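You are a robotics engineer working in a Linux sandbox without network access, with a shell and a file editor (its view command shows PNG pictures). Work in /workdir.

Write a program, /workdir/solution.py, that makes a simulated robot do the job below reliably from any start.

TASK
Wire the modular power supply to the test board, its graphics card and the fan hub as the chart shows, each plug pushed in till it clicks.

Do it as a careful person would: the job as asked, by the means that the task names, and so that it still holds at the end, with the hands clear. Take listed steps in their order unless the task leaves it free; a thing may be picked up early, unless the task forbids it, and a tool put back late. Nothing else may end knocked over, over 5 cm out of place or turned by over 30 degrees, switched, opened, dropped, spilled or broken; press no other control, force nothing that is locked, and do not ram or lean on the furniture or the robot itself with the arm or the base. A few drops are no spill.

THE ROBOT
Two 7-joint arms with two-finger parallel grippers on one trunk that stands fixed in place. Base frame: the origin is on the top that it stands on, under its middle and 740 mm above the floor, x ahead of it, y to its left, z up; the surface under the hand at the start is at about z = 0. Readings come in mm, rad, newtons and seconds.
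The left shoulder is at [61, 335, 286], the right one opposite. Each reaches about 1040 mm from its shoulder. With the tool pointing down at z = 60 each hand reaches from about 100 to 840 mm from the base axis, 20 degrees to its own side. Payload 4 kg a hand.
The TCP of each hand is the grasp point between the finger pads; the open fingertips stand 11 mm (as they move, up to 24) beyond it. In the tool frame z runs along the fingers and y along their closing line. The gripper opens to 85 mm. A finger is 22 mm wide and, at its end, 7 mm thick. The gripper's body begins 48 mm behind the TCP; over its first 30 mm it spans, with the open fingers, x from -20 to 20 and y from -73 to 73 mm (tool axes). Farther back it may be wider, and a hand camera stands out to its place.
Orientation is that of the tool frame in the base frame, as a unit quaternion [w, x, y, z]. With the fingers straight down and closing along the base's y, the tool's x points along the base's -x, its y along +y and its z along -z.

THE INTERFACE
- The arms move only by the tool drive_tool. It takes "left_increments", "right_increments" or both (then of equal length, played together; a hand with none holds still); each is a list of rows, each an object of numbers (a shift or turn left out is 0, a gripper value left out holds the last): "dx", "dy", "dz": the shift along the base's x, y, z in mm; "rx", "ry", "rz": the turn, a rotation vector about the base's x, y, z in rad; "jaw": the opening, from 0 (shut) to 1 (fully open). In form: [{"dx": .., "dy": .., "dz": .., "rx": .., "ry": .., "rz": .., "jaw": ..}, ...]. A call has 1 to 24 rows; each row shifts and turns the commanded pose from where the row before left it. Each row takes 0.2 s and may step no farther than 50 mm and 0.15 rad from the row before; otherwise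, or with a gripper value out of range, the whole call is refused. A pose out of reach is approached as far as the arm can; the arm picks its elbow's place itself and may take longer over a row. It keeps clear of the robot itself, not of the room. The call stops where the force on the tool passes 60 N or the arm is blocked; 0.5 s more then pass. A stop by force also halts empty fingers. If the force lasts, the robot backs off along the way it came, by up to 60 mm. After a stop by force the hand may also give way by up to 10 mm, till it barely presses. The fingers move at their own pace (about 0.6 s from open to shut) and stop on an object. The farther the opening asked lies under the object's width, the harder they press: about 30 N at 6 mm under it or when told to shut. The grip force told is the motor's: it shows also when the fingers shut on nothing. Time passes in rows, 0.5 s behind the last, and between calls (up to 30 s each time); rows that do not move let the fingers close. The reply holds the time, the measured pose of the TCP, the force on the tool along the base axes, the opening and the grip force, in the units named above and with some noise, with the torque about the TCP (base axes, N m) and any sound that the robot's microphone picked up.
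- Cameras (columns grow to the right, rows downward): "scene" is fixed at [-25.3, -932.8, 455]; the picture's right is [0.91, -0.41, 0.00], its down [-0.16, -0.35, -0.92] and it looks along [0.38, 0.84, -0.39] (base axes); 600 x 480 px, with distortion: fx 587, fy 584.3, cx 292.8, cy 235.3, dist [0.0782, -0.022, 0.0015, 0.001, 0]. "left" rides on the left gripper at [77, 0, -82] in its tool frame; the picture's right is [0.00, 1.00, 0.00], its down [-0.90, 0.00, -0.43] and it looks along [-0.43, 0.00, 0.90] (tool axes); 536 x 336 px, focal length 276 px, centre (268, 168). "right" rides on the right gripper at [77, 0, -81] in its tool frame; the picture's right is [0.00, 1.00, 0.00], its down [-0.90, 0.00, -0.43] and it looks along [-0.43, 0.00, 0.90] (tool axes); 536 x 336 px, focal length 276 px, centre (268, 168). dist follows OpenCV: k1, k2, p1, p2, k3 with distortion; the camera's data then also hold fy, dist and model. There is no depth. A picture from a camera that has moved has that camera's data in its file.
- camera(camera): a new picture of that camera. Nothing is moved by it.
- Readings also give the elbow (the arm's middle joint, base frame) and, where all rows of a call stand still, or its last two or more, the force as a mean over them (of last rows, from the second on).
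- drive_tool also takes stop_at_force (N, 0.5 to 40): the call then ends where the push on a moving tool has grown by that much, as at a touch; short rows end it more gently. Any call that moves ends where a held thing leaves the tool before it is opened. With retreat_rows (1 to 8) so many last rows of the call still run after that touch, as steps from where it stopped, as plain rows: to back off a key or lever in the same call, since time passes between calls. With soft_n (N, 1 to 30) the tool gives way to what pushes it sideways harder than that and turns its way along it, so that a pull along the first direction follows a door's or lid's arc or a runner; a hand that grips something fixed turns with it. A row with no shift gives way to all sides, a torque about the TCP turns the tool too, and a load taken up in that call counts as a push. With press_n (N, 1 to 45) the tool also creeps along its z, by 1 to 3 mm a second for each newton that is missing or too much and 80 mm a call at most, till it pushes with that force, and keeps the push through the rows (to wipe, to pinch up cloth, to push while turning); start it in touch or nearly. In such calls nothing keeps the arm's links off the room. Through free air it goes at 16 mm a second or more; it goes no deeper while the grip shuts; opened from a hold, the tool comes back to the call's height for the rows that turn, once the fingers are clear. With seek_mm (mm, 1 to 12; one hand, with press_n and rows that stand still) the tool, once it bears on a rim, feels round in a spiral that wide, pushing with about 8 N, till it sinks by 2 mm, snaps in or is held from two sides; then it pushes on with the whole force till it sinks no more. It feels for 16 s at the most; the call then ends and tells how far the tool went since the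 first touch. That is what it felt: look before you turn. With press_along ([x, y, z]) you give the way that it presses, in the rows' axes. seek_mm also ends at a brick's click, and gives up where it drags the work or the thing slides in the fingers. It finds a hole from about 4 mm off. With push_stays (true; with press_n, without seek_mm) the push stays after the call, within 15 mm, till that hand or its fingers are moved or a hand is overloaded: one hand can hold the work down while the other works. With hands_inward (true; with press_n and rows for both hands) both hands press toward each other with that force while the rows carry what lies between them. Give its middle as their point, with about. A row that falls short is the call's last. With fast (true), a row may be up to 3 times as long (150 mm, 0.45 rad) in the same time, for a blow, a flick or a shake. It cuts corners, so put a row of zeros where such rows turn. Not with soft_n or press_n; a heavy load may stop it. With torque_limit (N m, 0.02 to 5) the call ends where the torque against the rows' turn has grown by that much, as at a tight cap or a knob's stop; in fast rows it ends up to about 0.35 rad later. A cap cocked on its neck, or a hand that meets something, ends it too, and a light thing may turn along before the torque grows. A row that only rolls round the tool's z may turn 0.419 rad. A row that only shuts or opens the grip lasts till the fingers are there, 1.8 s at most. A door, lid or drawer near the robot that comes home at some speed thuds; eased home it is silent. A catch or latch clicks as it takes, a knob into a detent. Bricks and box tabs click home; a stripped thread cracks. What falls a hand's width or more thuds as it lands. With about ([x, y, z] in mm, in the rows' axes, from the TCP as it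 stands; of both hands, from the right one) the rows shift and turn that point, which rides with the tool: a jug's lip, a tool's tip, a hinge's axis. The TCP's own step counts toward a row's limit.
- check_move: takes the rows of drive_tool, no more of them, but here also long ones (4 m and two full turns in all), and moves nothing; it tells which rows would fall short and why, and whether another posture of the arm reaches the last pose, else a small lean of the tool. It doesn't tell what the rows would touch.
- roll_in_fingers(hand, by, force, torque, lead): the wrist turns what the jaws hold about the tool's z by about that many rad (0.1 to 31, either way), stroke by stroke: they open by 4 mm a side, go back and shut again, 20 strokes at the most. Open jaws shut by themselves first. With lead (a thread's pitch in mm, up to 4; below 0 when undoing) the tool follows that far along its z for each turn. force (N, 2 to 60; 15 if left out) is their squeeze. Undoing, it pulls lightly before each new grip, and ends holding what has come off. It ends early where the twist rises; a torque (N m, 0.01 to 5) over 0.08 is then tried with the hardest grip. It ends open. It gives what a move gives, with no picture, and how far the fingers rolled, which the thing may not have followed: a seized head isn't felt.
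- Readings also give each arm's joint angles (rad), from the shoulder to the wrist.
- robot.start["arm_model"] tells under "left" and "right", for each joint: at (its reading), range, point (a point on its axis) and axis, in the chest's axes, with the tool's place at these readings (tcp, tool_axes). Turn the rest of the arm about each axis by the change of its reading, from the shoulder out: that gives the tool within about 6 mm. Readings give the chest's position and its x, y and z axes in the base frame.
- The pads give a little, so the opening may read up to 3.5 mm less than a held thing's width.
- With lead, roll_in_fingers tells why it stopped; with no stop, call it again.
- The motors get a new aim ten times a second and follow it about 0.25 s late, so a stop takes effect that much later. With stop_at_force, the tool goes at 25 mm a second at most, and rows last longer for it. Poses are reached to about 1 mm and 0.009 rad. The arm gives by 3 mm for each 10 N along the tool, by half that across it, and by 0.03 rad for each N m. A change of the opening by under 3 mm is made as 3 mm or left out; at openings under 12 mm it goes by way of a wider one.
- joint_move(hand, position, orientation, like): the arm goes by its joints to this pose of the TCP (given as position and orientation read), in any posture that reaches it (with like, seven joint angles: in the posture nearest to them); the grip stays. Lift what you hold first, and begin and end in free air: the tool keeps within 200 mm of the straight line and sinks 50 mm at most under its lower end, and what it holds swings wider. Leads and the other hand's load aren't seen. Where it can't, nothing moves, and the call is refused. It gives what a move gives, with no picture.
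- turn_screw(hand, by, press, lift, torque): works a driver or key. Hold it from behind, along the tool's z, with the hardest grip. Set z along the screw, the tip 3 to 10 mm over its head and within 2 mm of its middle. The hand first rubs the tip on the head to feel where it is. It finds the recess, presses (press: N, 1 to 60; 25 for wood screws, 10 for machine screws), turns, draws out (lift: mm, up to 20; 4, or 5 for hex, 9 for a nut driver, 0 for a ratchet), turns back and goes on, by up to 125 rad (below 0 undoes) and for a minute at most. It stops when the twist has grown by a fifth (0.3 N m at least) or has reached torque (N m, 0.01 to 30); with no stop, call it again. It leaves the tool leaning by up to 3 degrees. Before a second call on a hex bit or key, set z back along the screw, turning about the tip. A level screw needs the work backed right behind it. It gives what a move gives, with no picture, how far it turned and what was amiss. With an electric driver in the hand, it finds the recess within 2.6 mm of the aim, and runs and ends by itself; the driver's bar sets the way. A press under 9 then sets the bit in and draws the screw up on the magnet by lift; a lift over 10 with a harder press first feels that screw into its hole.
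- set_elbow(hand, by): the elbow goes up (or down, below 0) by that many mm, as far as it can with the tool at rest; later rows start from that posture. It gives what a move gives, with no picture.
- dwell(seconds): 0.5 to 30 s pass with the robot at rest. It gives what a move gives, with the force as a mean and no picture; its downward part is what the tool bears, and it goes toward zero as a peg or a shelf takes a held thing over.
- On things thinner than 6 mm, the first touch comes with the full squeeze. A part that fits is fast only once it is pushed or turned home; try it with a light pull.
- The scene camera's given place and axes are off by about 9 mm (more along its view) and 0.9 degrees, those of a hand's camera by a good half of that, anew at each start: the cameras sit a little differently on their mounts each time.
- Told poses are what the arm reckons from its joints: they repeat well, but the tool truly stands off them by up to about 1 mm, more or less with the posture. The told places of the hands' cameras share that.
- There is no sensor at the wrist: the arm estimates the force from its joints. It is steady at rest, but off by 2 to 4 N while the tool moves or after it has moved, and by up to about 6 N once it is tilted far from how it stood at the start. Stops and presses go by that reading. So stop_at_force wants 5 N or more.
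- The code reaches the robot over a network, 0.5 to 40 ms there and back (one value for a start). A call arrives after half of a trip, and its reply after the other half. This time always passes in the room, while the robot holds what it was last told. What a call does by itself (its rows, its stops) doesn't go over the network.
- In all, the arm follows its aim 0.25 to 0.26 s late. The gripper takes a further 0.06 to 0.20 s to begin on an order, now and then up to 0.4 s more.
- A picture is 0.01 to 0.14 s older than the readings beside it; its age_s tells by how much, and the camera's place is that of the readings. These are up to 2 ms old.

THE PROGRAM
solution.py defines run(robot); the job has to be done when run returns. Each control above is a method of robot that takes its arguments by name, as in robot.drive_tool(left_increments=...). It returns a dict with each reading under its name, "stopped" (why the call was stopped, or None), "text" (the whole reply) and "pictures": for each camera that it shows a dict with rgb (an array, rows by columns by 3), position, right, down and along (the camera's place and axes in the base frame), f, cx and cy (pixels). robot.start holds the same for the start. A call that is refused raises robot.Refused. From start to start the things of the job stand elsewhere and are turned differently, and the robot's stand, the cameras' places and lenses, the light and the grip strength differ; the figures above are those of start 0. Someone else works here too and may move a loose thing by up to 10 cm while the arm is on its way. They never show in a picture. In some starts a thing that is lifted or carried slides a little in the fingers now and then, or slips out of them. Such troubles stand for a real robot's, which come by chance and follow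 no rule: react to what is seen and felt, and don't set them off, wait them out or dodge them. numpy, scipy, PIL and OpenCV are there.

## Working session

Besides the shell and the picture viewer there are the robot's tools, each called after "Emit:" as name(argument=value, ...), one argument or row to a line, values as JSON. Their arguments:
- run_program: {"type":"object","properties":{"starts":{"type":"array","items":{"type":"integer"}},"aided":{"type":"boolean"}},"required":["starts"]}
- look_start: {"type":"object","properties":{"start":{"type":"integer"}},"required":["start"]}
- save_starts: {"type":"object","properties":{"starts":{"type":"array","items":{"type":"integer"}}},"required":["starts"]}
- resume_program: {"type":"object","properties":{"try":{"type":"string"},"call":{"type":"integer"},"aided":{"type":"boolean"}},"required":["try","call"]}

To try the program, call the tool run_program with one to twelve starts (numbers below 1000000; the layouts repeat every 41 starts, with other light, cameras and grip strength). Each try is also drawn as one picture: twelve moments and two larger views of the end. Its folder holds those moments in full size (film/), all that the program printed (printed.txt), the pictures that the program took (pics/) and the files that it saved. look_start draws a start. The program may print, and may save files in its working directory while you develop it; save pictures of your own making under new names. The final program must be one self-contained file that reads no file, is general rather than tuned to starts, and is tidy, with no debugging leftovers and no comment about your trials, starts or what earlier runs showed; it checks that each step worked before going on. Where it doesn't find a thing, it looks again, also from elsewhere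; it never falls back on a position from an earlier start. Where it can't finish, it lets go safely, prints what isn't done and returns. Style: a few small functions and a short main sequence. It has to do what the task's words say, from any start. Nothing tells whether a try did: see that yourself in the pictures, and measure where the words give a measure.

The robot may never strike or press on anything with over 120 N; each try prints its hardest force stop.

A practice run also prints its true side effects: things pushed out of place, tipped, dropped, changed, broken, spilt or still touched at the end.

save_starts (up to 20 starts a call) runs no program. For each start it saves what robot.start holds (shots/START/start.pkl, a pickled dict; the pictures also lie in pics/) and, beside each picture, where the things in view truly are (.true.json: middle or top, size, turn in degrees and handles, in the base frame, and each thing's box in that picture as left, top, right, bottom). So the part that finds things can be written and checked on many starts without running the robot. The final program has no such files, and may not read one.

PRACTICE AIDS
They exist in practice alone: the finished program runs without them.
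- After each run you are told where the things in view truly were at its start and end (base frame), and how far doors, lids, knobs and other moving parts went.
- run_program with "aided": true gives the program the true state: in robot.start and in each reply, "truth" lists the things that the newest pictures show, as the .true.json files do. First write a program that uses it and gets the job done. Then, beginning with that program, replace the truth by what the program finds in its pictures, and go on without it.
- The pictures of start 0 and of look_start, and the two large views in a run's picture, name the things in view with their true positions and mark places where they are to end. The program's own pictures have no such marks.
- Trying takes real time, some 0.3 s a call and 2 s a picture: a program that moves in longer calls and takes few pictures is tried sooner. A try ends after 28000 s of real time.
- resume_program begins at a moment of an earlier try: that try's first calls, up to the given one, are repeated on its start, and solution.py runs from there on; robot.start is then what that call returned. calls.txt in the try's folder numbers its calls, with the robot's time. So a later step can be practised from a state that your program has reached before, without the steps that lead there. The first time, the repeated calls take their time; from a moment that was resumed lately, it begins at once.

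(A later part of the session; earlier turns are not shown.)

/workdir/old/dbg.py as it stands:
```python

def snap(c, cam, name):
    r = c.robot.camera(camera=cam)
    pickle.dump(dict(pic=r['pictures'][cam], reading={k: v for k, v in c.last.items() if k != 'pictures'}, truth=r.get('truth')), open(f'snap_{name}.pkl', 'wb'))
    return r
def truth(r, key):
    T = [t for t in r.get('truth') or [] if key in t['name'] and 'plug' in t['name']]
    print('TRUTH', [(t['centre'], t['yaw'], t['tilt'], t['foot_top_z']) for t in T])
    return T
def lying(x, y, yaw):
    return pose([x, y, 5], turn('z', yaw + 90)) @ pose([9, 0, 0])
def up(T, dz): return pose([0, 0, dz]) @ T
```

```bash
cd /workdir && cat p6_plugs.py
```

```text
# ---------------------------------------------------------------- finding plugs

PLUGS = {colour: Shape(plug_parts(colour), 2 if colour != 'black' else 2.5) for colour in WIDTH}
CORNERS = {colour: [p for part in plug_parts(colour) for p in itertools.product(*zip(part.low, part.high))] for colour in WIDTH}
HEART = np.array([-3., 0, 1])


def spots(cell, colour, views, low, high, step):
    """The points between two corners at which the views agree best on a lump of a plug's colour."""
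    points = np.mgrid[tuple(slice(a, b, step) for a, b in zip(low, high))].reshape(3, -1).T.astype(float)
    evidence, seen = np.array([view.glance(colour, points, 4.5) for view in views]).transpose(1, 0, 2)
    votes = ((evidence + 1) * seen).sum(0) / np.maximum(seen.sum(0), 2) - 0.004 * points[:, 2]
    best = np.argsort(-votes)[:3000]
    best = best[(votes[best] > 0.6) & (cell.clearance(points[best]) > 1)]
    found = []
    while len(best) and len(found) < 6:
        near = norm(points[best] - points[best[0]], axis=1) < 14 + WIDTH[colour] / 2
        top = best[near & (votes[best] > votes[best[0]] - 0.2)]
        found.append(points[top].mean(0))
        best = best[~near]
    return found


def fit_plug(colour, views, spot):
    """The pose of the plug at a spot, however it lies, and by how much that beats the plug turned over or round."""
    shape, n = PLUGS[colour], 1500
    axes = np.concatenate([Rot.random(n // 2, random).as_matrix(), turn('ZYX', *(random.normal(size=(3, n // 2)) * [[500], [10], [20]]))])
    seeds = pose(spot + random.normal(size=(n, 3)) * 2, axes) @ pose(-HEART)
    sunk = lambda poses: 4 * np.minimum(apply(poses, CORNERS[colour])[..., 2].min(-1) + 0.5, 0) ** 2
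    spread = [1, 1, 1, 4, 4, 2 + 30 / WIDTH[colour]]
    best = fit(shape, views, seeds, spread, fading(2.2, 10), sunk, most=40, keep=4)[0][0]
    flips = [nudge(np.array([0, 0, 0, roll, 0, 0.]), np.zeros(3)) @ pose([-3.5 * (end > 0), 0, 0], turn('z', end)) for roll in (0, 90, 180, 270) for end in (0, 180)]
    poses, worths = fit(shape, views, best @ flips, spread, fading(1.2, 14), sunk, keep=8)
    rivals = [worth for T, worth in zip(poses, worths) if norm(change(T, poses[0])[1]) > 0.6]
    return poses[0], 1 - max(rivals, default=0) / max(worths[0], 1)


def plugs_near(arm, colour, spot, most):
    """Looks closely at a spot and at the plugs around it. Returns their poses and the views."""
    views, aims, found = [], [], []
    for _ in range(3):
        aims.append(spot)
        views.append(arm.look(spot, 165, (-0.3, 0.3 * arm.side, 1)))
        views.append(arm.look(spot, 165, UP, views[-1:]))
        points = spots(arm.cell, colour, views, np.maximum(aims[0] - [90, 90, 40], [-1e3, -1e3, 4]), aims[0] + [90, 90, 30], 3)[:most + 1]
        spot = next((point for point in points[:most] if norm(aims - point, axis=1).min() > 35), None)
        if spot is None:
            break
    for point in points:
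        P, lead = fit_plug(colour, views, point)
        edges, colours = quality(PLUGS[colour], views, P)
        note('plug', colour, P, round(lead, 2), round(edges, 2), round(colours, 2))  # dbg
        if edges > 0.15 and colours > 0.5 and all(norm(change(P, other)[0]) > 12 for other in found):
            found.append(P)
            if len(found) == most:
                break
    return found, views


def find_plugs(cell, job):
    """Searches for the lead's loose plugs, where it is expected first and then over the whole table."""
    job.views = []
    for middle in (job.near, job.near + random.normal(size=3) * [60, 60, 0], (300, -330, 0), (300, 330, 0), (330, 0, 0)):
        arm = cell.take_turn(middle)
        job.views = job.views[-4:] + [arm.look(np.array(middle), 370, (0, 0.3 * side, 1)) for side in (arm.side, -arm.side)]
        for spot in spots(cell, job.colour, job.views, (90, -650, 6), (640, 650, 130), 5)[:2]:
            note('spot', job.colour, pose(spot))  # dbg
            with suppress(Trouble):
                found, views = plugs_near(cell.take_turn(spot), job.colour, spot, 2 if job.anchor is None else 1)
                if found:
                    return found, views
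    raise Trouble(f'no loose {job.colour} plug was found')


def refit(colour, views, P, doubt):
    """The pose of a plug that is expected at P, give or take `doubt`."""
    shape, doubt = PLUGS[colour], np.array(doubt, float)
    seeds = P @ nudge(random.normal(size=(1000, 6)) * doubt * np.linspace(0, 2, 1000)[:, None], HEART)
    found = fit(shape, views, seeds, np.minimum(doubt, [1, 1, 1, 4, 4, 3]), fading(max(1.2, doubt[2] / 4), 16), straying(P, doubt), most=12)[0][0]
    note('refit', colour, found, six(inv(P) @ found), np.round(quality(shape, views, found), 2))  # dbg
    return found


def trace(cell, colour, views, P):
    """Points 10 mm apart along a lead, from the back of its plug on."""
    bends, n = np.zeros((9, 3)), 800
    for spread in (0.15, 0.12, 0.08, 0.06, 0.04, 0.03):
        tried = bends + random.normal(size=(n, 9, 3)) * spread * random.random((n, 1, 1))
        points = apply(P, [-13., 0, 0]) + 10 * np.cumsum(unit(np.cumsum(tried, 1) - P[:3, 0]), 1)
        evidence, seen = np.array([view.glance(STRANDS[colour], points.reshape(-1, 3), 15 * spread + 1) for view in views]).transpose(1, 0, 2)
        worth = ((evidence + 0.6) * seen).sum(0).reshape(n, 9) - 10 * (tried ** 2).sum(2) + 0.3 * np.minimum(cell.clearance(points) - 2, 0)
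        bends = tried[(best := np.argsort(-worth.sum(1)))[:15]].mean(0)
    borne_out = (evidence * seen).sum(0).reshape(n, 9)[best[0]] > -1.1
    return points[best[0]][:np.argmin([*(borne_out[1:] | borne_out[:-1]), False]) + 1]


def plug_in_socket(job, views):
    """The pose of a plug that is seen in the job's socket, by the lead that comes out of it; else None."""
    near = straying(job.socket @ ahead(-4), [2.5, 0.7, 0.7, 1.5, 3, 1.5])
    penalty = lambda poses: near(poses) + 10 * np.maximum((inv(job.socket) @ poses)[..., 0, 3], 0) ** 2
    P = fit(PLUGS[job.colour], views, [job.socket @ ahead(x) for x in np.arange(-8, 0, 0.5)], [1, 0.7, 0.7, 1, 2, 1], fading(0.6, 8), penalty, most=4)[0][0]
    evidence, seen = np.array([view.glance(STRANDS[job.colour], apply(P, np.mgrid[-44:-28:2, -2:3:2, 0:1].reshape(3, -1).T), 1.5) for view in views]).transpose(1, 0, 2)
    sign = np.where(seen, evidence, -0.7).mean() + 2 * quality(PLUGS[job.colour], views, P)[0]
    print('  in socket?', round(float(sign), 2), six(inv(job.socket) @ P))  # dbg
    return P if sign > -0.2 else None
```

```bash
cd /workdir && cat p7_plan.py
```

```text
# ---------------------------------------------------------------- choosing grips and ways

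PLAY = 7
HALF_TURN = pose(axes=turn('z', 180))


def leaning(lean, roll=0):
    """A tool that points down at a plug's latch, leant towards its lead and rolled about it."""
    return pose(axes=turn('XYX', roll, -lean, 180))


def finger_points(width):
    """Points on the fingers, both shut on that width and open around it."""
    pad = [(x, y, z) for x in (-11, -5.5, 0, 5.5, 11) for y in (0.5, PLAY + 7) for z in (0, 7, 16, 27)]
    link = [(x * side, PLAY + y, z) for side in (-1, 1) for x, y, z in ((8, 15, 9), (8, 15, 22), (14, 22, 38), (14, 0, 38), (14, 24, 52))]
    return np.array([(x, side * (width / 2 + y), tip(width) - z) for x, y, z in pad + link for side in (-1, 1)])


def grip_table(colour, kind):
    """Tool poses in a plug's frame that hold it by the sides of its body, by the sides of its nose, or flat by its nose and latch."""
    half, nose, stiff = WIDTH[colour] / 2, NOSE[colour], colour == 'black'
    (rear, front), high, width, frame = {'body': ((-13, 0), 5, 2 * half, pose()), 'nose': ((2, 9.5), nose, 2 * half - 2.8, pose()),
                                         'flat': ((2, 8), 3.5, nose + 8.6, pose([0, 0, 4.3 - nose / 2], turn('x', 90)))}[kind]
    face = np.mgrid[rear + 0.25:front:0.5, 0:1, -high + 0.25:high:0.5].reshape(3, -1).T
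    spared, table = np.mgrid[-28:2.1, 0:1, -high - 1:high + 1.1].reshape(3, -1).T, []
    for lean, aside, deep in itertools.product(range(-180, 180, 10), np.arange(-10.5, 11, 1.5), range(10)):
        G = ahead((rear + front) / 2) @ leaning(lean) @ pose([aside, 0, deep - tip(width)])
        under = lambda points, rim: ((np.abs((local := apply(inv(G), points))[:, 0]) < 11 - rim) & (local[:, 2] < tip(width) - rim)).sum() / 4
        area = under(face, 0.6)
        if area > 15 and (kind == 'body' or not under(spared, 0)):
            weak = (40 + 30 * stiff) / np.sqrt(area) + abs(aside) / 20 + 12 * stiff * max(0, 1 - abs(lean - 90) / 35)
            table.append(Record(pose=frame @ G, width=width, kind=kind, lean=lean, weak=weak))
    return table


GRIPS = {(colour, kind): grip_table(colour, kind) for colour in WIDTH for kind in ('body', 'nose', 'flat')}


def lead_grips(colour, P, lead, k):
    """Grips on the k-th point of a lead, and the pose that its plug takes when the lead runs straight from there."""
    way, width = unit(lead[k - 1] - lead[k + 1]), WIRE[colour]
    side = unit(np.cross(UP, way))
    straight = pose(lead[k] + (23 + 10 * k) * way, Rot.align_vectors([way], [P[:3, 0]])[0].as_matrix() @ P[:3, :3])
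    frame = inv(straight) @ pose(lead[k], np.c_[way, side, np.cross(way, side)])
    return [Record(pose=frame @ leaning(lean, roll) @ pose([0, 0, deep - tip(width)]), width=width, kind='lead', lean=lean, weak=k + 16 / deep + abs(roll) / 20)
            for lean in range(-45, 46, 15) for roll in (-20, 0, 20) for deep in (2, 4, 7, 11)], straight


def grip_costs(cell, grips, P, margin=0.4):
    """How badly each grip points or crowds the things around a plug at P."""
    tools, costs = P @ np.array([grip.pose for grip in grips]), np.full(len(grips), float(BLOCKED))
    some = tools[:, 2, 2] < margin / 20 - 0.32
    gaps = cell.clearance(apply(tools[some], finger_points(grips[0].width))).min(1)
    costs[some] = crowding(gaps - margin, 4) / 3 + BLOCKED * (gaps < margin) + 3 * (1 + tools[some, 2, 2])
    return costs


def best_grips(cell, grips, *poses):
    """For each lean the grip that does best at all these poses of the plug, with the camera on either side."""
    costs, best = sum(grip_costs(cell, grips, P) for P in poses) + [grip.weak for grip in grips], {}
    for k in np.argsort(costs)[:(costs < BLOCKED).sum()]:
        best.setdefault(grips[k].lean, k)
    return [Record(**{**vars(grips[k]), 'pose': grips[k].pose @ side, 'cost': costs[k]}) for k in list(best.values())[:8] for side in (pose(), HALF_TURN)]


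def rolled(P, offset=0):
    """The poses that jaws can roll a plug into, if they meet its sides or, with an offset of 90 degrees, its faces."""
    roll = (np.degrees(np.arctan2(P[2, 1], P[2, 2])) + offset + 90) % 180 - 90
    if abs(P[2, 0]) > 0.85:
        return [P]
    return [P @ pose(axes=turn('x', jaws - roll)) for jaws in range(-60, 61, 15) if abs(jaws - roll) < 40 - abs(jaws) / 2 + abs(roll) / 3]


def route(cell, start, goal):
    """Plug poses from a start to a goal, over the things and the leads between them."""
    for height in range(min(55 + 20 * len(cell.seated), 135), 220, 25):
        a, b = (raised(P, max(0, height - P[2, 3])) for P in (start, goal))
        if cell.clearance(np.linspace(a[:3, 3], b[:3, 3], 20)).min() > 45:
            break
    return np.array([P for P, after in ((a, start), (b, goal)) if P[2, 3] > after[2, 3] + 5] + [goal])


def approach(cell, P, socket):
    return np.array([P, *route(cell, P, socket @ ahead(-32)), socket])


def strain(job, poses):
    """A cost for plug poses that would pull at the lead's other end."""
    if job.anchor is None:
        return np.zeros(len(poses))
    return crowding(LEAD[job.colour] - 70 - norm(apply(poses, [-55., 0, 0]) - apply(job.anchor, [-55., 0, 0]), axis=-1), 80)


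def hands_apart(first, second):
    """The gap between two hands with these grips on one plug."""
    balls = [apply(grip.pose, HAND_BALLS[:, :3]) for grip in (first, second)]
    fingers = apply(inv(first.pose) @ second.pose, finger_points(second.width))
    return min((norm(balls[0][:, None] - balls[1], axis=-1) - HAND_BALLS[:, 3:] - HAND_BALLS[:, 3]).min() / 2,
               *(parts_gap(fingers, hand_parts(first.width + play)).min() for play in (0, 2 * PLAY)))


def take_costs(job, grip):
    """What it costs to take a plug that is held by this grip with each of the grips that suit the socket."""
    gaps = np.array([hands_apart(grip, take) for take in job.takes])
    return [take.cost for take in job.takes] + crowding(gaps - 1.5, 12 if grip.kind == 'lead' else 4) / 2 + BLOCKED * (gaps < 1.5)


def standoff(tool):
    """Where a hand waits before it takes a plug from the other one."""
    return tool @ pose([22, 0, -60])


def plan_direct(job, arm, grip, P, q):
    """The cost of taking the held plug from P straight into the socket."""
    cost = grip_costs(arm.cell, [grip], job.socket @ ahead(-3), -3)[0]
    if grip.kind != 'body' or cost >= BLOCKED:
        return BLOCKED
    return cost + arm.plan(between(*approach(arm.cell, P, job.socket) @ grip.pose), q, [arm.other.rest])[0]


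def plan_handover(job, giver, grip, P, q, tries=5):
    """The best place and grip for the other hand to take the plug over and bring it to the socket."""
    cell, taker, n = giver.cell, giver.other, 20000
    takes, best = take_costs(job, grip), Record(cost=BLOCKED)
    if grip.kind == 'body' or takes.min() >= BLOCKED:
        return best
    which = random.choice(np.flatnonzero(takes < BLOCKED), n)
    places = pose((P[:3, 3] + job.socket[:3, 3]) / 2 * [1, 1, 0] + random.uniform([-160, -200, 90], [100, 200, 210], (n, 3)),
                  turn('ZYX', *random.uniform([0, -45, 0], [360, 100, 360], (n, 3)).T))
    gives, tools = places @ grip.pose, places @ np.array([take.pose for take in job.takes])[which]
    costs = (takes[which] + 2 * (angle(places, P) + angle(places, job.socket)) + strain(job, places)
             + sum(norm(places[:, :3, 3] - T[:3, 3], axis=1) for T in (P, job.socket)) / 100
             + 8 * (np.maximum(gives[:, 2, 2] + 0.7, 0) + np.maximum(tools[:, 2, 2] + 0.7, 0) + np.abs(tools[:, 2, 1]) / 2) + 6 * (tools[:, 2, 0] < 0))
    few = np.argsort(costs)[:600]
    costs[few] += crowding(cell.clearance(places[few, :3, 3]) - 45, 50)
    for k in few[np.argsort(costs[few] + giver.roughly(gives[few]) + taker.roughly(standoff(tools[few])))[:tries]]:
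        cost, chain = giver.plan(between(P @ grip.pose, *route(cell, P, places[k]) @ grip.pose), q, [taker.rest])
        if costs[k] + cost < best.cost:
            path = [standoff(tools[k]), tools[k]] + between(*approach(cell, places[k], job.socket) @ job.takes[which[k]].pose)
            more, postures = taker.plan(path, None, [chain[-1], chain[-1], giver.rest])
            if costs[k] + cost + more < best.cost:
                best = Record(cost=costs[k] + cost + more, place=places[k], tool=tools[k], posture=postures[0])
    return best


def clutter(views, points):
    """The share of points that something loose lies on."""
    evidence, seen = np.array([view.glance('wire', points.reshape(-1, 3), 0) for view in views]).transpose(1, 0, 2)
    return np.clip(np.where(seen, evidence, 0.3).min(0), 0, 1).reshape(points.shape[:-1]).mean(-1)


def holds(cell, job, plug, views):
    """The ways to hold a plug: what the grip is for, the plug's pose once it is held, and the grips."""
    for P in rolled(plug, 90):
        yield 'handover', P, best_grips(cell, GRIPS[job.colour, 'flat'], P)
    for P in rolled(plug):
        yield 'socket', P, best_grips(cell, GRIPS[job.colour, 'body'], P, job.socket)
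        yield 'handover', P, best_grips(cell, GRIPS[job.colour, 'nose'], P)
        yield 'table', P, best_grips(cell, GRIPS[job.colour, 'body'], P)[:6]
    lead = trace(cell, job.colour, views, plug)
    for k in range(1, min(len(lead) - 1, 7)):
        grips, P = lead_grips(job.colour, plug, lead, k)
        yield 'lead', P, best_grips(cell, grips, P)[:8]


def pick_options(cell, job, plug, views):
    """The grips on a plug that either arm can reach, with their costs."""
    for use, P, grips in holds(cell, job, plug, views):
        onward = approach(cell, P, job.socket) if use == 'socket' else np.array([P, raised(P, 80)])
        for grip, arm in itertools.product(grips, cell.arms):
            tool = P @ grip.pose
            if arm.roughly(tool[None])[0] < BLOCKED:
                effort, chain = arm.plan([tool @ back(60), tool] + between(*onward @ grip.pose), None, [arm.other.rest])
                landing = [(x, side * (grip.width / 2 + y), tip(grip.width)) for x in (-10, -5, 0, 5, 10) for y in (4, 9, 14) for side in (-1, 1)]
                cost = (grip.cost + 40 * clutter(views, apply(tool, landing)) + norm(change(plug, job.socket)[0]) / 8 + 25 * angle(P, plug)
                        + sum(4 + 10 * (way == (arm.name, grip.lean)) for kind, way in job.tried if kind == grip.kind))
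                if effort < BLOCKED:
                    yield Record(use=use, cost=cost, effort=effort, arm=arm, grip=grip, plug=plug, held=P, postures=chain)


def plan_pick(cell, job, plugs, views):
    """Which plug to take, with which hand, grip and posture."""
    options, best = [option for plug in plugs for option in pick_options(cell, job, plug, views)], Record(total=np.inf)
    stiff = 40 * (job.colour == 'black')
    for (use, extra), arm in itertools.product((('socket', 0), ('handover', stiff), ('lead', 10 + stiff), ('table', 60)), cell.arms):
        for option in sorted((option for option in options if option.use == use and option.arm is arm), key=lambda option: option.cost + option.effort)[:5]:
            if option.cost + extra + 15 * (use in ('handover', 'lead')) < best.total:
                start = (job, arm, option.grip, option.held, option.postures[1])
                onward = 0 if use == 'table' else plan_direct(*start) if use == 'socket' else plan_handover(*start).cost
                option.total = option.cost + option.effort / 2 + extra + onward
                print('  option', use, arm.name, option.grip.lean, option.grip.pose[:3, 0].round(1), round(option.grip.pose[0, 3]), round(option.cost, 1), round(option.effort, 1), round(option.total, 1))  # dbg
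                best = min(best, option, key=lambda option: option.total)
    if not options:
        raise Trouble(f'no hand can get at the {job.colour} plug')
    return best


def plan_lay_down(job, arm):
    """Tool poses that bring the held plug to a free place on the table, where it is easy to take again."""
    cell, P, n = arm.cell, arm.plug, 20000
    places = pose(P[:3, 3] * [1, 1, 0] + random.uniform(-300, 300, (n, 3)) * [1, 1, 0], turn('ZYX', *random.uniform([0, -20, 0], [360, 50, 360], (n, 3)).T))
    places[:, 2, 3] += 6 - apply(places, np.r_[CORNERS[job.colour], apply(arm.grip.pose, finger_points(arm.grip.width))])[..., 2].min(1)
    costs = (2 * angle(places, P) + norm(places[:, :3, 3] - job.home, axis=1) / 30 + strain(job, places) + 8 * np.abs(places[:, 2, 0]) + 6 * (1 - places[:, 2, 2])
             + 10 * np.maximum((places @ arm.grip.pose)[:, 2, 2] + 0.7, 0))
    places, costs = places[np.argsort(costs)[:400]], np.sort(costs)[:400]
    around = places[:, None, :3, 3] * [1, 1, 0] + np.mgrid[-45:46:15, -45:46:15, 3:4].reshape(3, -1).T
    again = np.min([hand.roughly(places @ take.pose) + take.cost + 2 * angle(places, job.socket) for hand in cell.arms for take in job.takes], 0)
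    costs += (40 * clutter(job.views, around) + arm.roughly(raised(places @ arm.grip.pose, 40)) + np.minimum(again, 30)
              + 4 * crowding(cell.clearance(places[:, :3, 3], table=False) - 30, 70))
    ways = [np.array([*route(cell, P, raised(places[k], 15)), places[k]]) @ arm.grip.pose for k in np.argsort(costs)[:15]]
    efforts = [arm.plan(between(arm.tool, *way), arm.joints)[0] for way in ways]
    return ways[np.argmin(np.sort(costs)[:15] + efforts)]
```

```bash
cd /workdir && cat p8_act.py dbg.py
```

```text
# ---------------------------------------------------------------- handling plugs

SQUARE, ASKEW, DANGLING = np.array([[2.5, 0.7, 2.5, 1.5, 8, 1.5], [2.5, 1, 2.5, 8, 8, 8], [3, 8, 8, 15, 15, 15]])
HOPS = (((0, 0), (0, 1.8), (0, -1.8)), ((0, 0), (0, 3.2), (0, -3.2), (1.6, 0), (-1.6, 0)), ((0, 0), (1.5, 2), (-1.5, -2), (1.5, -2), (-1.5, 2)))


def depth(job, P):
    """How far a plug's nose is in the socket; very negative if it is not before it."""
    x, y, z = (inv(job.socket) @ P)[:3, 3]
    return x + 9.5 if np.hypot(y, z) < 8 and angle(P, job.socket) < 0.4 else -100


def close_on(arm, grip, plug, held):
    """Shuts the jaws on a plug or its lead. They bring it to the pose `held`, unless they catch it by its edges."""
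    extra = arm.jaws(0) - grip.width
    if not -4 - 3 * (grip.kind == 'flat') < extra < 4.5:
        arm.jaws(grip.width + 2 * PLAY)
        raise Trouble('the jaws missed the plug')
    doubt = DANGLING if grip.kind == 'lead' else ASKEW if extra > 0.9 else SQUARE
    arm.grip = Record(pose=inv(plug if doubt is ASKEW else held) @ arm.tool, width=arm.width, kind=grip.kind, doubt=doubt)


def release(arm):
    arm.jaws(arm.grip.width + 2 * PLAY)
    arm.grip = None


def check_hold(arm):
    if arm.width < max(arm.grip.width - 4.5, 1):
        arm.grip = None
        raise Trouble('the plug slipped out of the fingers')


def gauge(job, arm, views, wider=1):
    """Corrects the grip by how the plug is seen to sit in the fingers."""
    check_hold(arm)
    arm.grip.pose = inv(refit(job.colour, views, arm.plug, wider * arm.grip.doubt)) @ arm.tool


def pick(cell, job, plugs, views):
    """Takes one of the plugs, off the table or out of the socket. Returns the arm that holds it."""
    choice = plan_pick(cell, job, plugs, views)
    arm, grip, job.near = choice.arm, choice.grip, choice.plug[:3, 3]
    print(' pick', choice.use, arm.name, grip.kind, grip.lean, round(grip.pose[0, 3]), six(choice.plug), round(choice.total))  # dbg
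    job.tried.append((grip.kind, (arm.name, grip.lean)))
    arm.other.retire()
    arm.jaws(grip.width + 2 * PLAY)
    arm.reach(choice.held @ grip.pose @ back(60), choice.postures[0])
    arm.shift(choice.held @ grip.pose @ back(30))
    seen = refit(job.colour, views := [arm.see()], choice.plug, [0.8, 0.8, 0.4, 2, 2, 2])
    if np.dot(quality(PLUGS[job.colour], views, seen), [4, 1]) < -0.05:
        raise Trouble('the plug is no longer there')
    plug, held = (pose(change(choice.plug, seen)[0]) @ P for P in (choice.plug, choice.held))
    arm.shift(held @ grip.pose @ back(15))
    arm.ease(held @ grip.pose)
    close_on(arm, grip, plug, held)
    arm.shift(pose(-20 * job.socket[:3, 0] if depth(job, plug) > -2 else [0, 0, 25 + 25 * (grip.kind == 'lead')]) @ arm.tool, 10)
    check_hold(arm)
    if grip.kind == 'lead':
        gauge(job, arm, [arm.see()])
    return arm


def hand_over(job, giver):
    """Passes the plug to the other hand and returns that arm."""
    taker, plan = giver.other, plan_handover(job, giver, giver.grip, giver.plug, giver.joints, 30)
    if plan.cost >= BLOCKED:
        raise Trouble('the plug must be taken anew')
    print(' handover', round(plan.cost), six(plan.place))  # dbg
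    giver.follow(*route(giver.cell, giver.plug, plan.place) @ giver.grip.pose)
    check_hold(giver)
    taker.jaws(WIDTH[job.colour] + 3 * PLAY)
    taker.reach(standoff(plan.tool), plan.posture)
    for gap in (25, 12):
        gauge(job, giver, [giver.see(), taker.see()])
        costs = take_costs(job, giver.grip) + [15 * angle(giver.plug @ take.pose, plan.tool) for take in job.takes]
        if costs.min() >= BLOCKED:
            raise Trouble('the plug has turned in the fingers')
        take, P = job.takes[np.argmin(costs)], giver.plug
        taker.shift(P @ take.pose @ back(gap))
    print('  take', take.lean, take.pose[:3, 0].round(1), round(hands_apart(giver.grip, take), 1))  # dbg
    away = P @ ahead(12 * (giver.grip.kind != 'lead')) @ giver.grip.pose @ back(20)
    taker.ease(P @ take.pose)
    close_on(taker, take, P, P)
    release(giver)
    giver.shift(away)
    giver.withdraw()
    giver.retire()
    check_hold(taker)
    return taker


def bring(job, arm):
    """Carries the held plug before its socket. Returns the arms whose cameras look at both."""
    socket = job.socket
    _, *way, last = approach(arm.cell, arm.plug, socket) @ arm.grip.pose
    arm.follow(*way, then=[last])
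    check_hold(arm)
    side = socket[:3, 1] * np.sign(socket[:3, 1] @ (arm.other.shoulder - socket[:3, 3]))
    with suppress(Trouble):
        arm.other.look(apply(socket, [(-26, 0, 0), (-22, 0, 0), (-10, 0, 0), (-1, 0, 0)]), 185, side + 0.2 * socket[:3, 2] + [0, 0, 0.35])
        return [arm, arm.other]
    return [arm]


def line_up(job, arm, watchers, gaps, wider):
    """Steers the held plug up to the socket's mouth by pictures that are made to agree on where the socket is."""
    for gap in gaps:
        views = [watcher.see() for watcher in watchers]
        sockets = [locate_socket(job, arm, view) for view in views]
        job.socket = sockets[0]
        print('  sockets', *[six(inv(arm.cell.socket(job)) @ T)[:3] for T in sockets])  # dbg
        gauge(job, arm, [view.among(arm.cell.known(), job.socket @ inv(T)) for view, T in zip(views, sockets)], wider)
        print('  off', six(inv(job.socket) @ arm.plug))  # dbg
        arm.shift(job.socket @ ahead(-9.5 - gap) @ arm.grip.pose)


def unload(arm, idle):
    """Gives way until the hand bears no more than `idle`."""
    for _ in range(8):
        if norm(arm.force - idle) < 4:
            break
        arm.drive([dict(zip(('dx', 'dy', 'dz'), (0.4 * (arm.force - idle)).tolist()))])


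def press(job, arm, forces):
    """Pushes into the socket ever harder, until the click. Tells whether it was heard."""
    for force in forces:
        if not arm.cell.heard('snap', job.since):
            arm.drive([{}] * 5, press_n=force, press_along=job.socket[:3, 0].tolist())
    return arm.cell.heard('snap', job.since)


def enter(job, arm, hops, idle):
    """Feels for the socket's mouth at small offsets across it. Tells whether the plug's nose went in."""
    for y, z in hops:
        aim = job.socket @ pose([0, y, z])
        arm.shift(aim @ ahead(-12.5) @ arm.grip.pose)
        arm.shift(aim @ arm.grip.pose, 1, stop_at_force=6)
        d = depth(job, arm.plug)  # dbg
        press(job, arm, [12])
        print(' hop', y, z, round(d, 1), round(depth(job, arm.plug), 1), (inv(job.socket) @ arm.plug)[1:3, 3].round(1))  # dbg
        check_hold(arm)
        if depth(job, arm.plug) > 1.6:
            return True
        unload(arm, idle)
        arm.shift(pose(-3 * job.socket[:3, 0]) @ arm.tool)
    return False


def push_from_behind(job, arm):
    """Pushes a plug that sticks in its socket home, with the corners of the fingers against the middle of its back."""
    held, wide, rear = inv(job.socket) @ arm.tool, arm.grip.width, min(depth(job, arm.plug), 6) - 22.7
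    width, lean = max(wide - 16, WIRE[job.colour] + 2), np.degrees(np.arctan2(held[0, 2], -held[2, 2]))
    tool = leaning(np.clip((lean + 90) % 360 - 90, 10, 170)) @ (HALF_TURN if held[1, 1] > 0 else pose())
    tool = pose([0, 0, 2 * np.sign(tool[2, 2])]) @ tool @ pose([-11 * np.sign(tool[0, 0]), 0, -tip(width)])
    release(arm)
    arm.shift(job.socket @ ahead(rear - 8) @ tool)
    arm.jaws(width)
    idle = arm.force
    arm.shift(job.socket @ ahead(rear - 5) @ tool)
    arm.shift(job.socket @ ahead(-11) @ tool, 1.5, stop_at_force=6)
    d = [(inv(job.socket) @ arm.tool @ inv(tool))[0, 3] + 22.7]  # dbg
    press(job, arm, (20, 30, 38, 45))
    print(' wedge', np.round(d + [(inv(job.socket) @ arm.tool @ inv(tool))[0, 3] + 22.7], 1), arm.cell.heard('snap', job.since))  # dbg
    unload(arm, idle)
    arm.jaws(wide + 2 * PLAY)


def insert(job, arm, watchers):
    """Finds the socket's mouth with the held plug and pushes the plug in till it clicks."""
    job.since = len(arm.cell.sounds)
    for tries, hops in enumerate(HOPS):
        line_up(job, arm, watchers, (9, 3, 3)[:3 - bool(tries)], 1 + tries / 2)
        idle = arm.force
        note('ready', job.colour, arm.plug)  # dbg
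        if enter(job, arm, hops, idle):
            break
    else:
        raise Trouble('the plug did not find the socket')
    clicked = press(job, arm, (20, 27))
    print(' depth', round(depth(job, arm.plug), 1), clicked)  # dbg
    unload(arm, idle)
    if clicked:
        release(arm)
    else:
        push_from_behind(job, arm)
    if not arm.cell.heard('snap', job.since):
        raise Trouble('the plug did not click')


def lay_down(job, arm):
    check_hold(arm)
    if depth(job, arm.plug) > -20:
        arm.shift(pose(-25 * job.socket[:3, 0]) @ arm.tool)
    *way, last = plan_lay_down(job, arm)
    arm.follow(*way)
    job.near = arm.plug[:3, 3]
    print(' laid', six(last @ inv(arm.grip.pose)))  # dbg
    arm.shift(last, 3, stop_at_force=8)


def free_hands(cell, job):
    """Lays down what the hands still hold and brings the arms to their waiting places, the idle one first."""
    for arm in sorted(cell.arms, key=lambda arm: (arm.grip is not None, -arm.width)):
        if arm.grip:
            with suppress(Trouble):
                lay_down(job, arm)
        for attempt in range(3):
            with suppress(Trouble):
                if arm.grip:
                    release(arm)
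                if attempt or arm.room(apply(arm.tool, arm.fingers)).min() < 45 or arm.width < 10:
                    arm.jaws(max(arm.width, 25))
                    arm.withdraw()
                arm.retire()
                break


def connect(cell, job):
    """One attempt to put a plug of the job's lead into the job's socket."""
    job.views = measure_fixture(cell, job)
    job.socket = cell.socket(job)
    job.anchor = next((T for (_, colour), (T, _) in cell.seated.items() if colour == job.colour), None)
    job.takes = best_grips(cell, GRIPS[job.colour, 'body'], job.socket)
    stuck = plug_in_socket(job, job.views) if job.tried else None
    arm = pick(cell, job, *(find_plugs(cell, job) if stuck is None else ([stuck], job.views)))
    if plan_direct(job, arm, arm.grip, arm.plug, arm.joints) >= BLOCKED:
        arm = hand_over(job, arm)
    insert(job, arm, bring(job, arm))
    cell.seated[job.fixture, job.colour] = cell.socket(job), plug_parts(job.colour)
    if job.colour == 'black' and job.anchor is not None:
        cell.keep_out.append((cell.things['power supply'][0], BLACK_LOOP))


def run(robot):
    cell = Cell(robot)
    survey(cell)
    near = {colour: np.array([330., 300 * side, 0]) for colour, side in zip(WIDTH, (-1, -1, 1, 1))}
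    homes = dict(near)
    for colour, fixture in (('black', 'power supply'), ('black', 'test board'), ('blue', 'power supply'), ('blue', 'fan hub'),
                            ('white', 'test board'), ('white', 'power supply'), ('red', 'test board'), ('red', 'power supply')):
        job = Record(colour=colour, fixture=fixture, near=near[colour], home=homes[colour], tried=[])
        for attempt in range(3):
            print(' JOB', colour, fixture, attempt)  # dbg
            try:
                connect(cell, job)
                near[colour] = (job.near + job.socket[:3, 3]) / 2 * [1, 1, 0]
                print(f'ok {colour[:3]}-{fixture[0]}')  # dbg
                break
            except Trouble as trouble:
                print(f'{colour[:3]}-{fixture[0]}: {trouble}')
            finally:
                free_hands(cell, job)

import pickle, time, traceback, warnings
warnings.filterwarnings('ignore')
class Logger:
    """development wrapper: logs each call, saves pictures with readings and truth"""
    def __init__(self, robot):
        self.r, self.start, self.Refused, self.last, self.n, self.k = robot, robot.start, robot.Refused, robot.start, 0, 0
        self.truth = robot.start.get('truth'); self.alltruth = {}; self.cell = None; self.notes = []
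    def refresh(self, cam):
        self.camera(camera=cam); return ''
    def record(self, name, kw, r):
        slim = lambda r: r and {k: v for k, v in r.items() if k not in ('pictures', 'arm_model', 'truth')}
        with open('calls.pkl', 'ab') as f: pickle.dump((self.k, name, kw, slim(self.last), slim(r)), f)
    def state(self):
        c = self.cell
        return c and dict(things=dict(c.things), seated=dict(c.seated), keep_out=list(c.keep_out), lens={a.name: a.lens for a in c.arms}, tint={a.name: a.tint for a in c.arms}, rest={a.name: a.rest for a in c.arms}, grip={a.name: a.grip for a in c.arms}, call=self.k)
    def __getattr__(self, name):
        def f(**kw):
            self.k += 1
            try:
                r = getattr(self.r, name)(**kw)
            except self.r.Refused as e:
                self.record(name, kw, None); print(f'    #{self.k} REFUSED', name, str(e)[:300]); raise
            if name != 'camera': self.record(name, kw, r)
            if name == 'camera':
                pickle.dump(dict(cam=kw['camera'], pic=r['pictures'][kw['camera']], reading={k: v for k, v in self.last.items() if k not in ('pictures', 'arm_model')}, truth=r.get('truth'), state=self.state()), open(f'snap_{self.n:03d}.pkl', 'wb'))
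                self.truth = r.get('truth')
                for nm in {t['name'] for t in self.truth or []}: self.alltruth[nm] = [t for t in self.truth if t['name'] == nm]
                print(f'    #{self.k} snap {self.n} {kw["camera"]}'); self.n += 1
                return r
            self.last = r
            h = kw.get('hand') or ('left' if 'left_increments' in kw else 'right')
            opts = {k: (np.round(v, 2).tolist() if k == 'press_along' else v) for k, v in kw.items() if k not in ('hand', 'position', 'orientation', 'like') and not k.endswith('increments')}
            extra = {k: v for k, v in r.items() if not k.startswith(('left', 'right', 'chest', 'stop', 'hardest')) and k not in ('t', 'text', 'pictures', 'truth')}
            if name == 'joint_move':
                print(f'    #{self.k} jm', h[0], r['t'], r[h + '_position'], 'e', round(float(norm(np.subtract(r[h + '_position'], kw['position']))), 1), 'q', np.round(r[h + '_joint angles'], 1).tolist(), 'dq', round(float(np.abs(np.subtract(r[h + '_joint angles'], kw['like'])).max()), 2), 'F', r[h + '_contact_force'], 'w', r[h + '_width'], (r['stopped'] or '')[:200], extra or '')
            else:
                print(f'    #{self.k} dr', h[0], r['t'], r[h + '_position'], 'F', r[h + '_contact_force'], 'T', r[h + '_ft_torque'], 'w', r[h + '_width'], r[h + '_gripper_force'], opts or '', (r['stopped'] or '')[:110], extra or '')
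            return r
        return f

def six(T): return np.r_[T[:3, 3], np.degrees(Rot.from_matrix(T[:3, :3]).as_rotvec())].round(1)
np.set_printoptions(suppress=True, precision=2, linewidth=200, legacy='1.25')
def note(what, colour, P, *more):
    ts = [t for t in LOG.truth or [] if t['name'].startswith(colour) and 'plug' in t['name']]
    c = apply(P, [-8.8, 0, 1.8]); txt = ''
    if ts:
        t = min(ts, key=lambda t: norm(c - t['centre']))
        txt = f"| truth-est {((t['centre'] - c) @ P[:3, :3]).round(1)} yaw {t['yaw'] + 90} tilt {t['tilt']} z {t['foot_top_z']}"
    ypr = Rot.from_matrix(P[:3, :3]).as_euler('ZYX', degrees=True).round().astype(int)
    print(' ', what, colour, P[:3, 3].round(1), ypr, *more, txt)
    LOG.notes.append((LOG.n - 1, what, colour, P)); pickle.dump(LOG.notes, open('notes.pkl', 'wb'))
_init = Cell.__init__
def _hook(self, robot):
    _init(self, robot); robot.cell = self
Cell.__init__ = _hook
def restore(robot, state):
    robot.start.setdefault('pictures', {}).update({n: dict(position=[0, 0, 0], right=[1, 0, 0], down=[0, 1, 0], along=[0, 0, 1]) for n in ('left', 'right')})
    cell = Cell(robot); cell.things, cell.seated, cell.keep_out = dict(state['things']), dict(state['seated']), list(state['keep_out'])
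    for a in cell.arms:
        a.lens, a.tint, a.rest, a.grip = state['lens'][a.name], state['tint'][a.name], state.get('rest', {}).get(a.name, a.joints), state.get('grip', {}).get(a.name)
    return cell
_run = run
def run(robot):
    global LOG
    import sys
    out = sys.stdout
    sys.stdout = open('log.txt', 'w', buffering=1)
    LOG = Logger(robot)
    try:
        _run(LOG)
    except Exception:
        print(traceback.format_exc())
    sys.stdout.close(); sys.stdout = out
    text = open('log.txt').read()
    print(text.count('\nok '), 'ok;', text.count("'pop"), 'pops;', '; '.join(l[:60] for l in text.split('\n') if l and not l.startswith((' ', 'ok', 'bench')))[-330:])
```

```bash
cd /workdir && cat p3_vision.py p4_things.py
```

```text
# ---------------------------------------------------------------- seeing

# Log ratios red/green and blue/green and log brightness, each against the mat: means, then spreads.
COLOURS = {'black': ([0.3, -0.1, -1.1], [0.13, 0.08, 0.35]), 'blue': ([-0.08, 0.43, -0.8], [0.16, 0.12, 0.4]),
           'white': ([0.3, -0.16, 0.0], [0.09, 0.06, 0.33]), 'red': ([1.35, -0.1, -1.1], [0.3, 0.13, 0.45]),
           'yellow': ([0.55, -0.8, -0.2], [0.15, 0.25, 0.45]), 'green': ([-0.05, -0.5, -0.4], [0.15, 0.13, 0.35]),
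           'mat': ([0, 0, -0.2], [0.05, 0.04, 0.4]), 'wire': None, 'any': ([0, 0, 0], [9, 9, 9])}


def box(colour, x, y, z):
    return Record(colour=colour, low=np.array([min(x), min(y), min(z)], float), high=np.array([max(x), max(y), max(z)], float))


def ray_hits(origin, ways, part):
    """How many times its own length each ray goes till it enters a box; infinite where it misses."""
    ways = 1 / (ways + np.float32(1e-9))
    a, b = (part.low - origin).astype('f') * ways, (part.high - origin).astype('f') * ways
    near, far = np.minimum(a, b), np.maximum(a, b)
    near, far = np.maximum(np.maximum(near[..., 0], near[..., 1]), near[..., 2]), np.minimum(np.minimum(far[..., 0], far[..., 1]), far[..., 2])
    return np.where((near < far) & (near > 0), near, np.inf)


class Shape:
    """A thing made of boxes, sampled along the rims of its faces and all over them, as far as `reach` from its origin."""

    def __init__(self, parts, step, reach=np.inf):
        self.parts, self.colours = parts, sorted({part.colour for part in parts})
        rows = []
        for part, (k, i, j), side in itertools.product(parts, ((0, 1, 2), (1, 2, 0), (2, 0, 1)), (0, 1)):
            size, e = part.high - part.low, np.eye(3)
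            corner, normal = part.low + side * size * e[k], (2 * side - 1) * e[k]
            spread = lambda axis, gap: (np.arange(n := int(np.ceil(size[axis] / gap))) + 0.5)[:, None] / n * size * e[axis]
            tail = lambda along, area: [*along, *normal, area, self.colours.index(part.colour)]
            for a, b in ((i, j), (j, i)):
                line = spread(a, step)
                rows += [[*(corner + p + end * size * e[b]), *tail(size * e[a] / len(line), 0)] for p in line for end in (0, 1)]
            if part.colour != 'any':
                grid = (spread(i, 1.3 * step)[:, None] + spread(j, 1.3 * step)).reshape(-1, 3)
                rows += [[*(corner + p), *tail([0, 0, 0], size[i] * size[j] / len(grid))] for p in grid]
        rows = np.array(rows, 'f')
        rows = rows[norm(rows[:, :3], axis=1) < reach]
        rows = rows[np.all([box_gap(rows[:, :3] + 0.1 * rows[:, 6:9], part.low, part.high) > -0.01 for part in parts], 0)]
        self.points, self.along, self.normals, self.areas, self.layers = rows[:, :3], rows[:, 3:6], rows[:, 6:9], rows[:, 9], rows[:, 10]
        self.middle = self.points.mean(0)

    def facing(self, eyes):
        """How squarely each sample is seen from each eye; zero where it is turned away or hidden."""
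        ways = (self.points - eyes[:, None]).astype('f')
        clear = np.all([ray_hits(eyes[:, None], ways, part) > 0.999 for part in self.parts], 0)
        return np.maximum(-(unit(ways) * self.normals).sum(-1), 0) * clear


class View:
    """A picture, ready for shapes to be held against it. `known` lists the poses and boxes of what else is in it."""

    def __init__(self, picture, camera, tint, known=()):
        self.picture, self.camera, self.tint, self.maps = picture, camera, tint, (None,)
        self.focus, self.centre = picture['f'], (picture['cx'], picture['cy'])
        image = cv2.GaussianBlur(picture['rgb'].astype('f'), (0, 0), 0.7)
        self.tones = tones(image) - np.r_[tint, 0].astype('f')
        mat = norm(self.tones[..., :2], axis=-1) < 0.1
        self.tones[..., 2] -= np.median(self.tones[..., 2][mat]) if mat.mean() > 0.04 else np.percentile(self.tones[..., 2], 75)
        dx, dy = cv2.Scharr(image, -1, 1, 0) / 32, cv2.Scharr(image, -1, 0, 1) / 32
        edges = np.dstack([(dy * dy - dx * dx).mean(2), -2 * (dx * dy).mean(2)])
        self.edges = edges / (cv2.dilate(norm(edges, axis=2), np.ones((5, 5))) + (1 + 0.015 * image.mean(2)) ** 2)[..., None]
        v, u = np.mgrid[0.5:mat.shape[0]:2, 0.5:mat.shape[1]:2]
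        rays = np.dstack([(u - self.centre[0]) / self.focus, (v - self.centre[1]) / self.focus, np.ones_like(u)]) @ camera[:3, :3].T
        depth, behind = np.full(u.shape, 1e4, 'f'), np.full(u.shape, -1, np.int8)
        for T, parts in known:
            eye, ways = apply(inv(T), camera[:3, 3]), (rays @ T[:3, :3]).astype('f')
            for part in parts:
                hits = ray_hits(eye, ways, part)
                behind[hits < depth] = list(COLOURS).index(part.colour)
                depth = np.minimum(depth, hits)
        self.depth, self.behind = (grid.repeat(2, 0).repeat(2, 1) for grid in (depth, behind))

    def among(self, known, correction=pose()):
        return View(self.picture, correction @ self.camera, self.tint, known)

    def likeness(self, colour):
        mean, spread = np.array(COLOURS[colour], 'f')
        return np.tanh(2 - (self.tones - mean) ** 2 @ spread ** -2 / 3)

    def evidence(self, colour):
        """From -1 to 1, how much each pixel speaks for a new thing of that colour. A known thing that may look so explains it away."""
        if colour == 'wire':
            return -self.likeness('mat') * (self.behind < 0)
        if isinstance(colour, tuple):
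            return np.max([self.likeness(strand) for strand in colour], 0)
        explained = np.isin(self.behind, [list(COLOURS).index(name) for name in (colour, 'any')])
        return np.minimum(self.likeness(colour), 1 - explained).astype('f')

    def glance(self, colour, points, blur):
        """The evidence for a colour around points, and which of them are in sight."""
        x, y, z = apply(inv(self.camera), points).T
        u, v = (np.round(k / np.maximum(z, 1) * self.focus + centre).astype(int) for k, centre in zip((x, y), self.centre))
        inside = (u >= 0) & (u < self.depth.shape[1]) & (v >= 0) & (v < self.depth.shape[0]) & (z > 1)
        seen = self.layers([colour], round(blur * self.focus / np.median(z[inside]) if inside.any() else 0, 1))[v * inside, u * inside]
        return seen[:, 2], inside & (z < seen[:, 3] + 3)

    def layers(self, colours, blur):
        """Blurred maps of edges, colour and depth, one under the other for the colours."""
        if self.maps[0] != (colours, blur):
            soft = lambda image: cv2.GaussianBlur(image, (0, 0), blur) if blur else image
            edges = soft(self.edges) * np.float32(np.hypot(1, blur))
            self.maps = (colours, blur), np.vstack([np.dstack([edges, soft(self.evidence(colour)), self.depth]) for colour in colours])
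        return self.maps[1]

    def score(self, shape, poses, blur):
        """How well the shape matches at groups of near poses (groups, n, 4, 4): by edges, by colour, and the most these could be."""
        local = (inv(self.camera) @ poses).astype('f')
        facing = shape.facing(inv(local[:, 0])[:, :3, 3])
        used = facing.any(0) | (np.arange(len(shape.areas)) == 0)
        facing, areas, layers = facing[:, None, used], shape.areas[used], shape.layers[used]
        x, y, z = np.moveaxis(local[..., :3, :3] @ shape.points[used].T + local[..., :3, 3:], 2, 0)
        tx, ty, tz = np.moveaxis(local[..., :3, :3] @ shape.along[used].T, 2, 0)
        far = np.median(z)
        z = np.maximum(z, 1)
        x, y = x / z, y / z
        tx, ty = tx - x * tz, ty - y * tz
        u, v = x * self.focus + self.centre[0], y * self.focus + self.centre[1]
        height, width = self.depth.shape
        pixels = round(2 * blur * self.focus / max(far, 60)) / 2
        maps = self.layers(shape.colours, pixels)
        seen = cv2.remap(maps, u.reshape(-1, len(areas)), (v + layers * height).reshape(-1, len(areas)), cv2.INTER_LINEAR).reshape(*u.shape, 4)
        shown = (u > 0) & (u < width - 1) & (v > 0) & (v < height - 1) & (z < seen[..., 3] + 3)
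        length = np.sqrt(tx * tx + ty * ty) + np.float32(1e-6)
        rims, faces = shown * np.minimum(5 * facing, 1), shown * facing * areas
        return np.stack([(rims * (seen[..., 0] * (tx * tx - ty * ty) + seen[..., 1] * 2 * tx * ty) / length).sum(-1), (faces * seen[..., 2]).sum(-1),
                         (rims * length).sum(-1), faces.sum(-1)])


def told(picture):
    return pose(picture['position'], np.stack([picture[k] for k in ('right', 'down', 'along')], 1))


def tones(image):
    red, green, blue = np.moveaxis(np.log(image + np.float32(6)), -1, 0)
    return np.dstack([red - green, blue - green, green])


def mat_tint(rgb):
    """The commonest colour in a picture of the mat."""
    ratios = tones(cv2.blur(rgb.astype('f'), (5, 5)))[..., :2].reshape(-1, 2)[::7]
    ratios = ratios[ratios[:, 1] - ratios[:, 0] > np.median(ratios[:, 1] - ratios[:, 0])]
    return np.median(ratios, 0)


def nudge(steps, pivot):
    """Poses that shift by steps[..., :3] and turn by steps[..., 3:] degrees about a pivot."""
    axes = Rot.from_rotvec(steps[..., 3:].reshape(-1, 3), degrees=True).as_matrix().reshape(*steps.shape[:-1], 3, 3)
    return pose(steps[..., :3] + pivot - axes @ pivot, axes)


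def fit(shape, views, seeds, spread, blurs, penalty=lambda poses: 0, most=16, keep=1):
    """Climbs from seed poses to those where the shape matches best, by ever smaller random steps, one round for each blur."""
    seeds, spread = np.reshape(seeds, (-1, 4, 4)), np.array(spread, float)
    worth = lambda poses, blur: np.tensordot([1, 0.15, 0, 0], sum(view.score(shape, poses, blur) for view in views), 1) - penalty(poses)
    counts = np.geomspace(min(len(seeds), most), min(keep, len(seeds)), len(blurs)).round().astype(int)
    for blur, count in zip(blurs, counts):
        if count < len(seeds):
            seeds = seeds[np.argsort(-worth(seeds[:, None], blur)[:, 0])[:count]]
        steps = random.normal(size=(count, int(np.clip(400 / count, 12, 60)), 6)) * spread * (blur + 0.15)
        steps = np.concatenate([0 * steps[:, :1], steps, -steps], 1)
        ranks = np.argsort(np.argsort(-worth(seeds[:, None] @ nudge(steps, shape.middle), blur)))
        weights = 0.6 ** (ranks * 25 / steps.shape[1])
        seeds = seeds @ nudge((weights[..., None] * steps).sum(1) / weights.sum(1)[:, None], shape.middle)
    worths = worth(seeds[:, None], 0)[:, 0]
    return seeds[np.argsort(-worths)], np.sort(worths)[::-1]


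def fading(first, rounds):
    return np.geomspace(first + 0.1, 0.1, rounds) - 0.1


def straying(expected, spread):
    """A penalty on poses for lying off an expected one, whose doubt is `spread` (mm and degrees along its axes)."""
    def penalty(poses):
        off = inv(expected) @ poses
        spin = Rot.from_matrix(off[..., :3, :3].reshape(-1, 3, 3)).as_rotvec(degrees=True).reshape(*off.shape[:-2], 3)
        return ((np.concatenate([off[..., :3, 3], spin], -1) / spread) ** 2).sum(-1)
    return penalty


# ---------------------------------------------------------------- the things of the job

WIDTH = {'black': 52.4, 'blue': 22.6, 'white': 18.8, 'red': 14.6}
LEAD = {'black': 335, 'blue': 335, 'white': 430, 'red': 430}
WIRE = {'black': 12, 'blue': 6, 'white': 8, 'red': 7}
STRANDS = {'black': ('red', 'yellow'), 'blue': ('blue',), 'white': ('yellow',), 'red': ('red',)}
NOSE = {'black': 3.9, 'blue': 2.2, 'white': 3.9, 'red': 3.9}


def span(half):
    return -half, half


def pads(width):
    return [box('any', span(11), side * (width / 2 + np.array(layer)), (tip(width) - 37.2, tip(width)))
            for side in (-1, 1) for layer in ((0.15, 1.6), (1.6, 6.75))]


def hand_parts(width):
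    links = [box('any', span(x), (side * width / 2, side * (width / 2 + y)), (-60, tip(width) - z))
             for side in (-1, 1) for x, y, z in ((8, 15, 8), (14, 24, 37))]
    return pads(width) + links + [box('any', span(14), span(73), (-80, -32)), box('any', span(40), span(45), (-300, -75))]


def plug_parts(colour):
    half = WIDTH[colour] / 2
    pins = [y + np.array(span(1.7)) for y in (-7.7, -2.6, 2.6, 7.7)] if colour == 'blue' else [span(half - 1.35)]
    return [box(colour, (-13.2, 0), span(half), span(5)), box(colour, (-13.6, 7), span(2.9), (7.4, 8.6)), box('wire', (-34, -13.2), span(2), span(2)),
            *[box(colour, (0, 9.8), y, span(NOSE[colour] - 0.15)) for y in pins]]


def socket_parts(colour):
    half, high = WIDTH[colour] / 2 + 0.5, NOSE[colour] + 1.8
    return [box(colour, (0, 13), span(half), span(high)), box('any', (-0.05, 0), span(half - 1.5), span(high - 1.5)),
            box('yellow', (1.5, 4.1), span(3.1), (high, high + 1.4))]


def carried(T, parts):
    """Boxes moved by a pose that turns by right angles only."""
    return [box(part.colour, *apply(T, [part.low, part.high]).T) for part in parts]


def upright(x, y, z, lug):
    return pose([x, y, z], turn('ZY', lug, 90))


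# Each fixture with its place on the bench, as seen from the power supply; its largest parts come first.
FIXTURES = {
    'power supply': Record(
        place=pose([0, 0, 0]),
        sockets={'black': pose([-83.3, 35.3, 30]), 'blue': pose([-83.3, -40.8, 30]), 'white': pose([-83.3, 35.3, 63.8]), 'red': pose([-83.3, -40.8, 63.8])},
        parts=[box('black', span(70), span(74.5), (0, 85))]),
    'test board': Record(
        place=pose([-151, 215.5, 0]),
        sockets={'black': upright(36, -76.3, 32.5, -90), 'white': upright(101, 44.5, 32.5, 0), 'red': upright(-59.5, -60.6, 116.5, 180)},
        parts=[box('white', span(127.5), span(101.6), (0, 8)), box('black', span(114), span(88), (8, 19.5)), box('black', (-70, -53), (-80.5, 60), (26, 103.4)),
               box('any', (-34, 98), (-45.4, -41.6), (19.5, 51.5)), box('black', (-5, 65), (-28, 42), (19.5, 58.6)), box('any', (-53, -51), (-80.5, 95), (19.5, 104.6)),
               box('any', (-72, -52), (95, 96.5), (19.5, 105)), box('any', (-20, 60), (68, 96), (19.5, 50)), box('white', (85, 100), (72, 92), (19.5, 46))]),
    'fan hub': Record(
        place=pose([-241, 0, 0]),
        sockets={'blue': upright(6, 0, 26, 0)},
        parts=[box('black', span(21.2), span(35.2), (0, 12)), box('green', span(19), span(33), (12, 13)), box('white', span(11.5), span(57.5), (0, 2))]
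        + [box('white', (-15.3, -10.9), (y - 5, y + 5), (13, 18.6)) for y in (-24, -8, 8, 24)]),
}
BENCH = [part for fixture in FIXTURES.values() for part in carried(fixture.place, fixture.parts[:3])]
for fixture in FIXTURES.values():
    fixture.parts += [part for colour, T in fixture.sockets.items() for part in carried(T, socket_parts(colour))]
BLACK_LOOP = [box('any', (-172, -142), (35, 70), (30, 60)), box('any', (-170, -138), (70, 180), (42, 90)), box('any', (-156, -108), (130, 180), (60, 124))]
WALLS = [box('any', (230, 400), span(2000), (0, 2000)), box('any', span(2000), (730, 900), (0, 2000))]
CHART, CHART_LEAN = [box('any', (0, 100), span(235), (0, 305))], pose(axes=turn('y', 29))
CHART_FOOT = [box('white', (0, 14), span(210), (0, 0.5)), box('mat', (-14, 0), span(210), (0, 0.4))]
UNSEEN = [box('any', (120, 800), span(800), (0, 125)), box('any', (400, 800), (-150, 800), (0, 270)), box('any', (590, 800), span(800), (0, 2000)),
          box('any', span(800), (480, 800), (0, 2000))]
```

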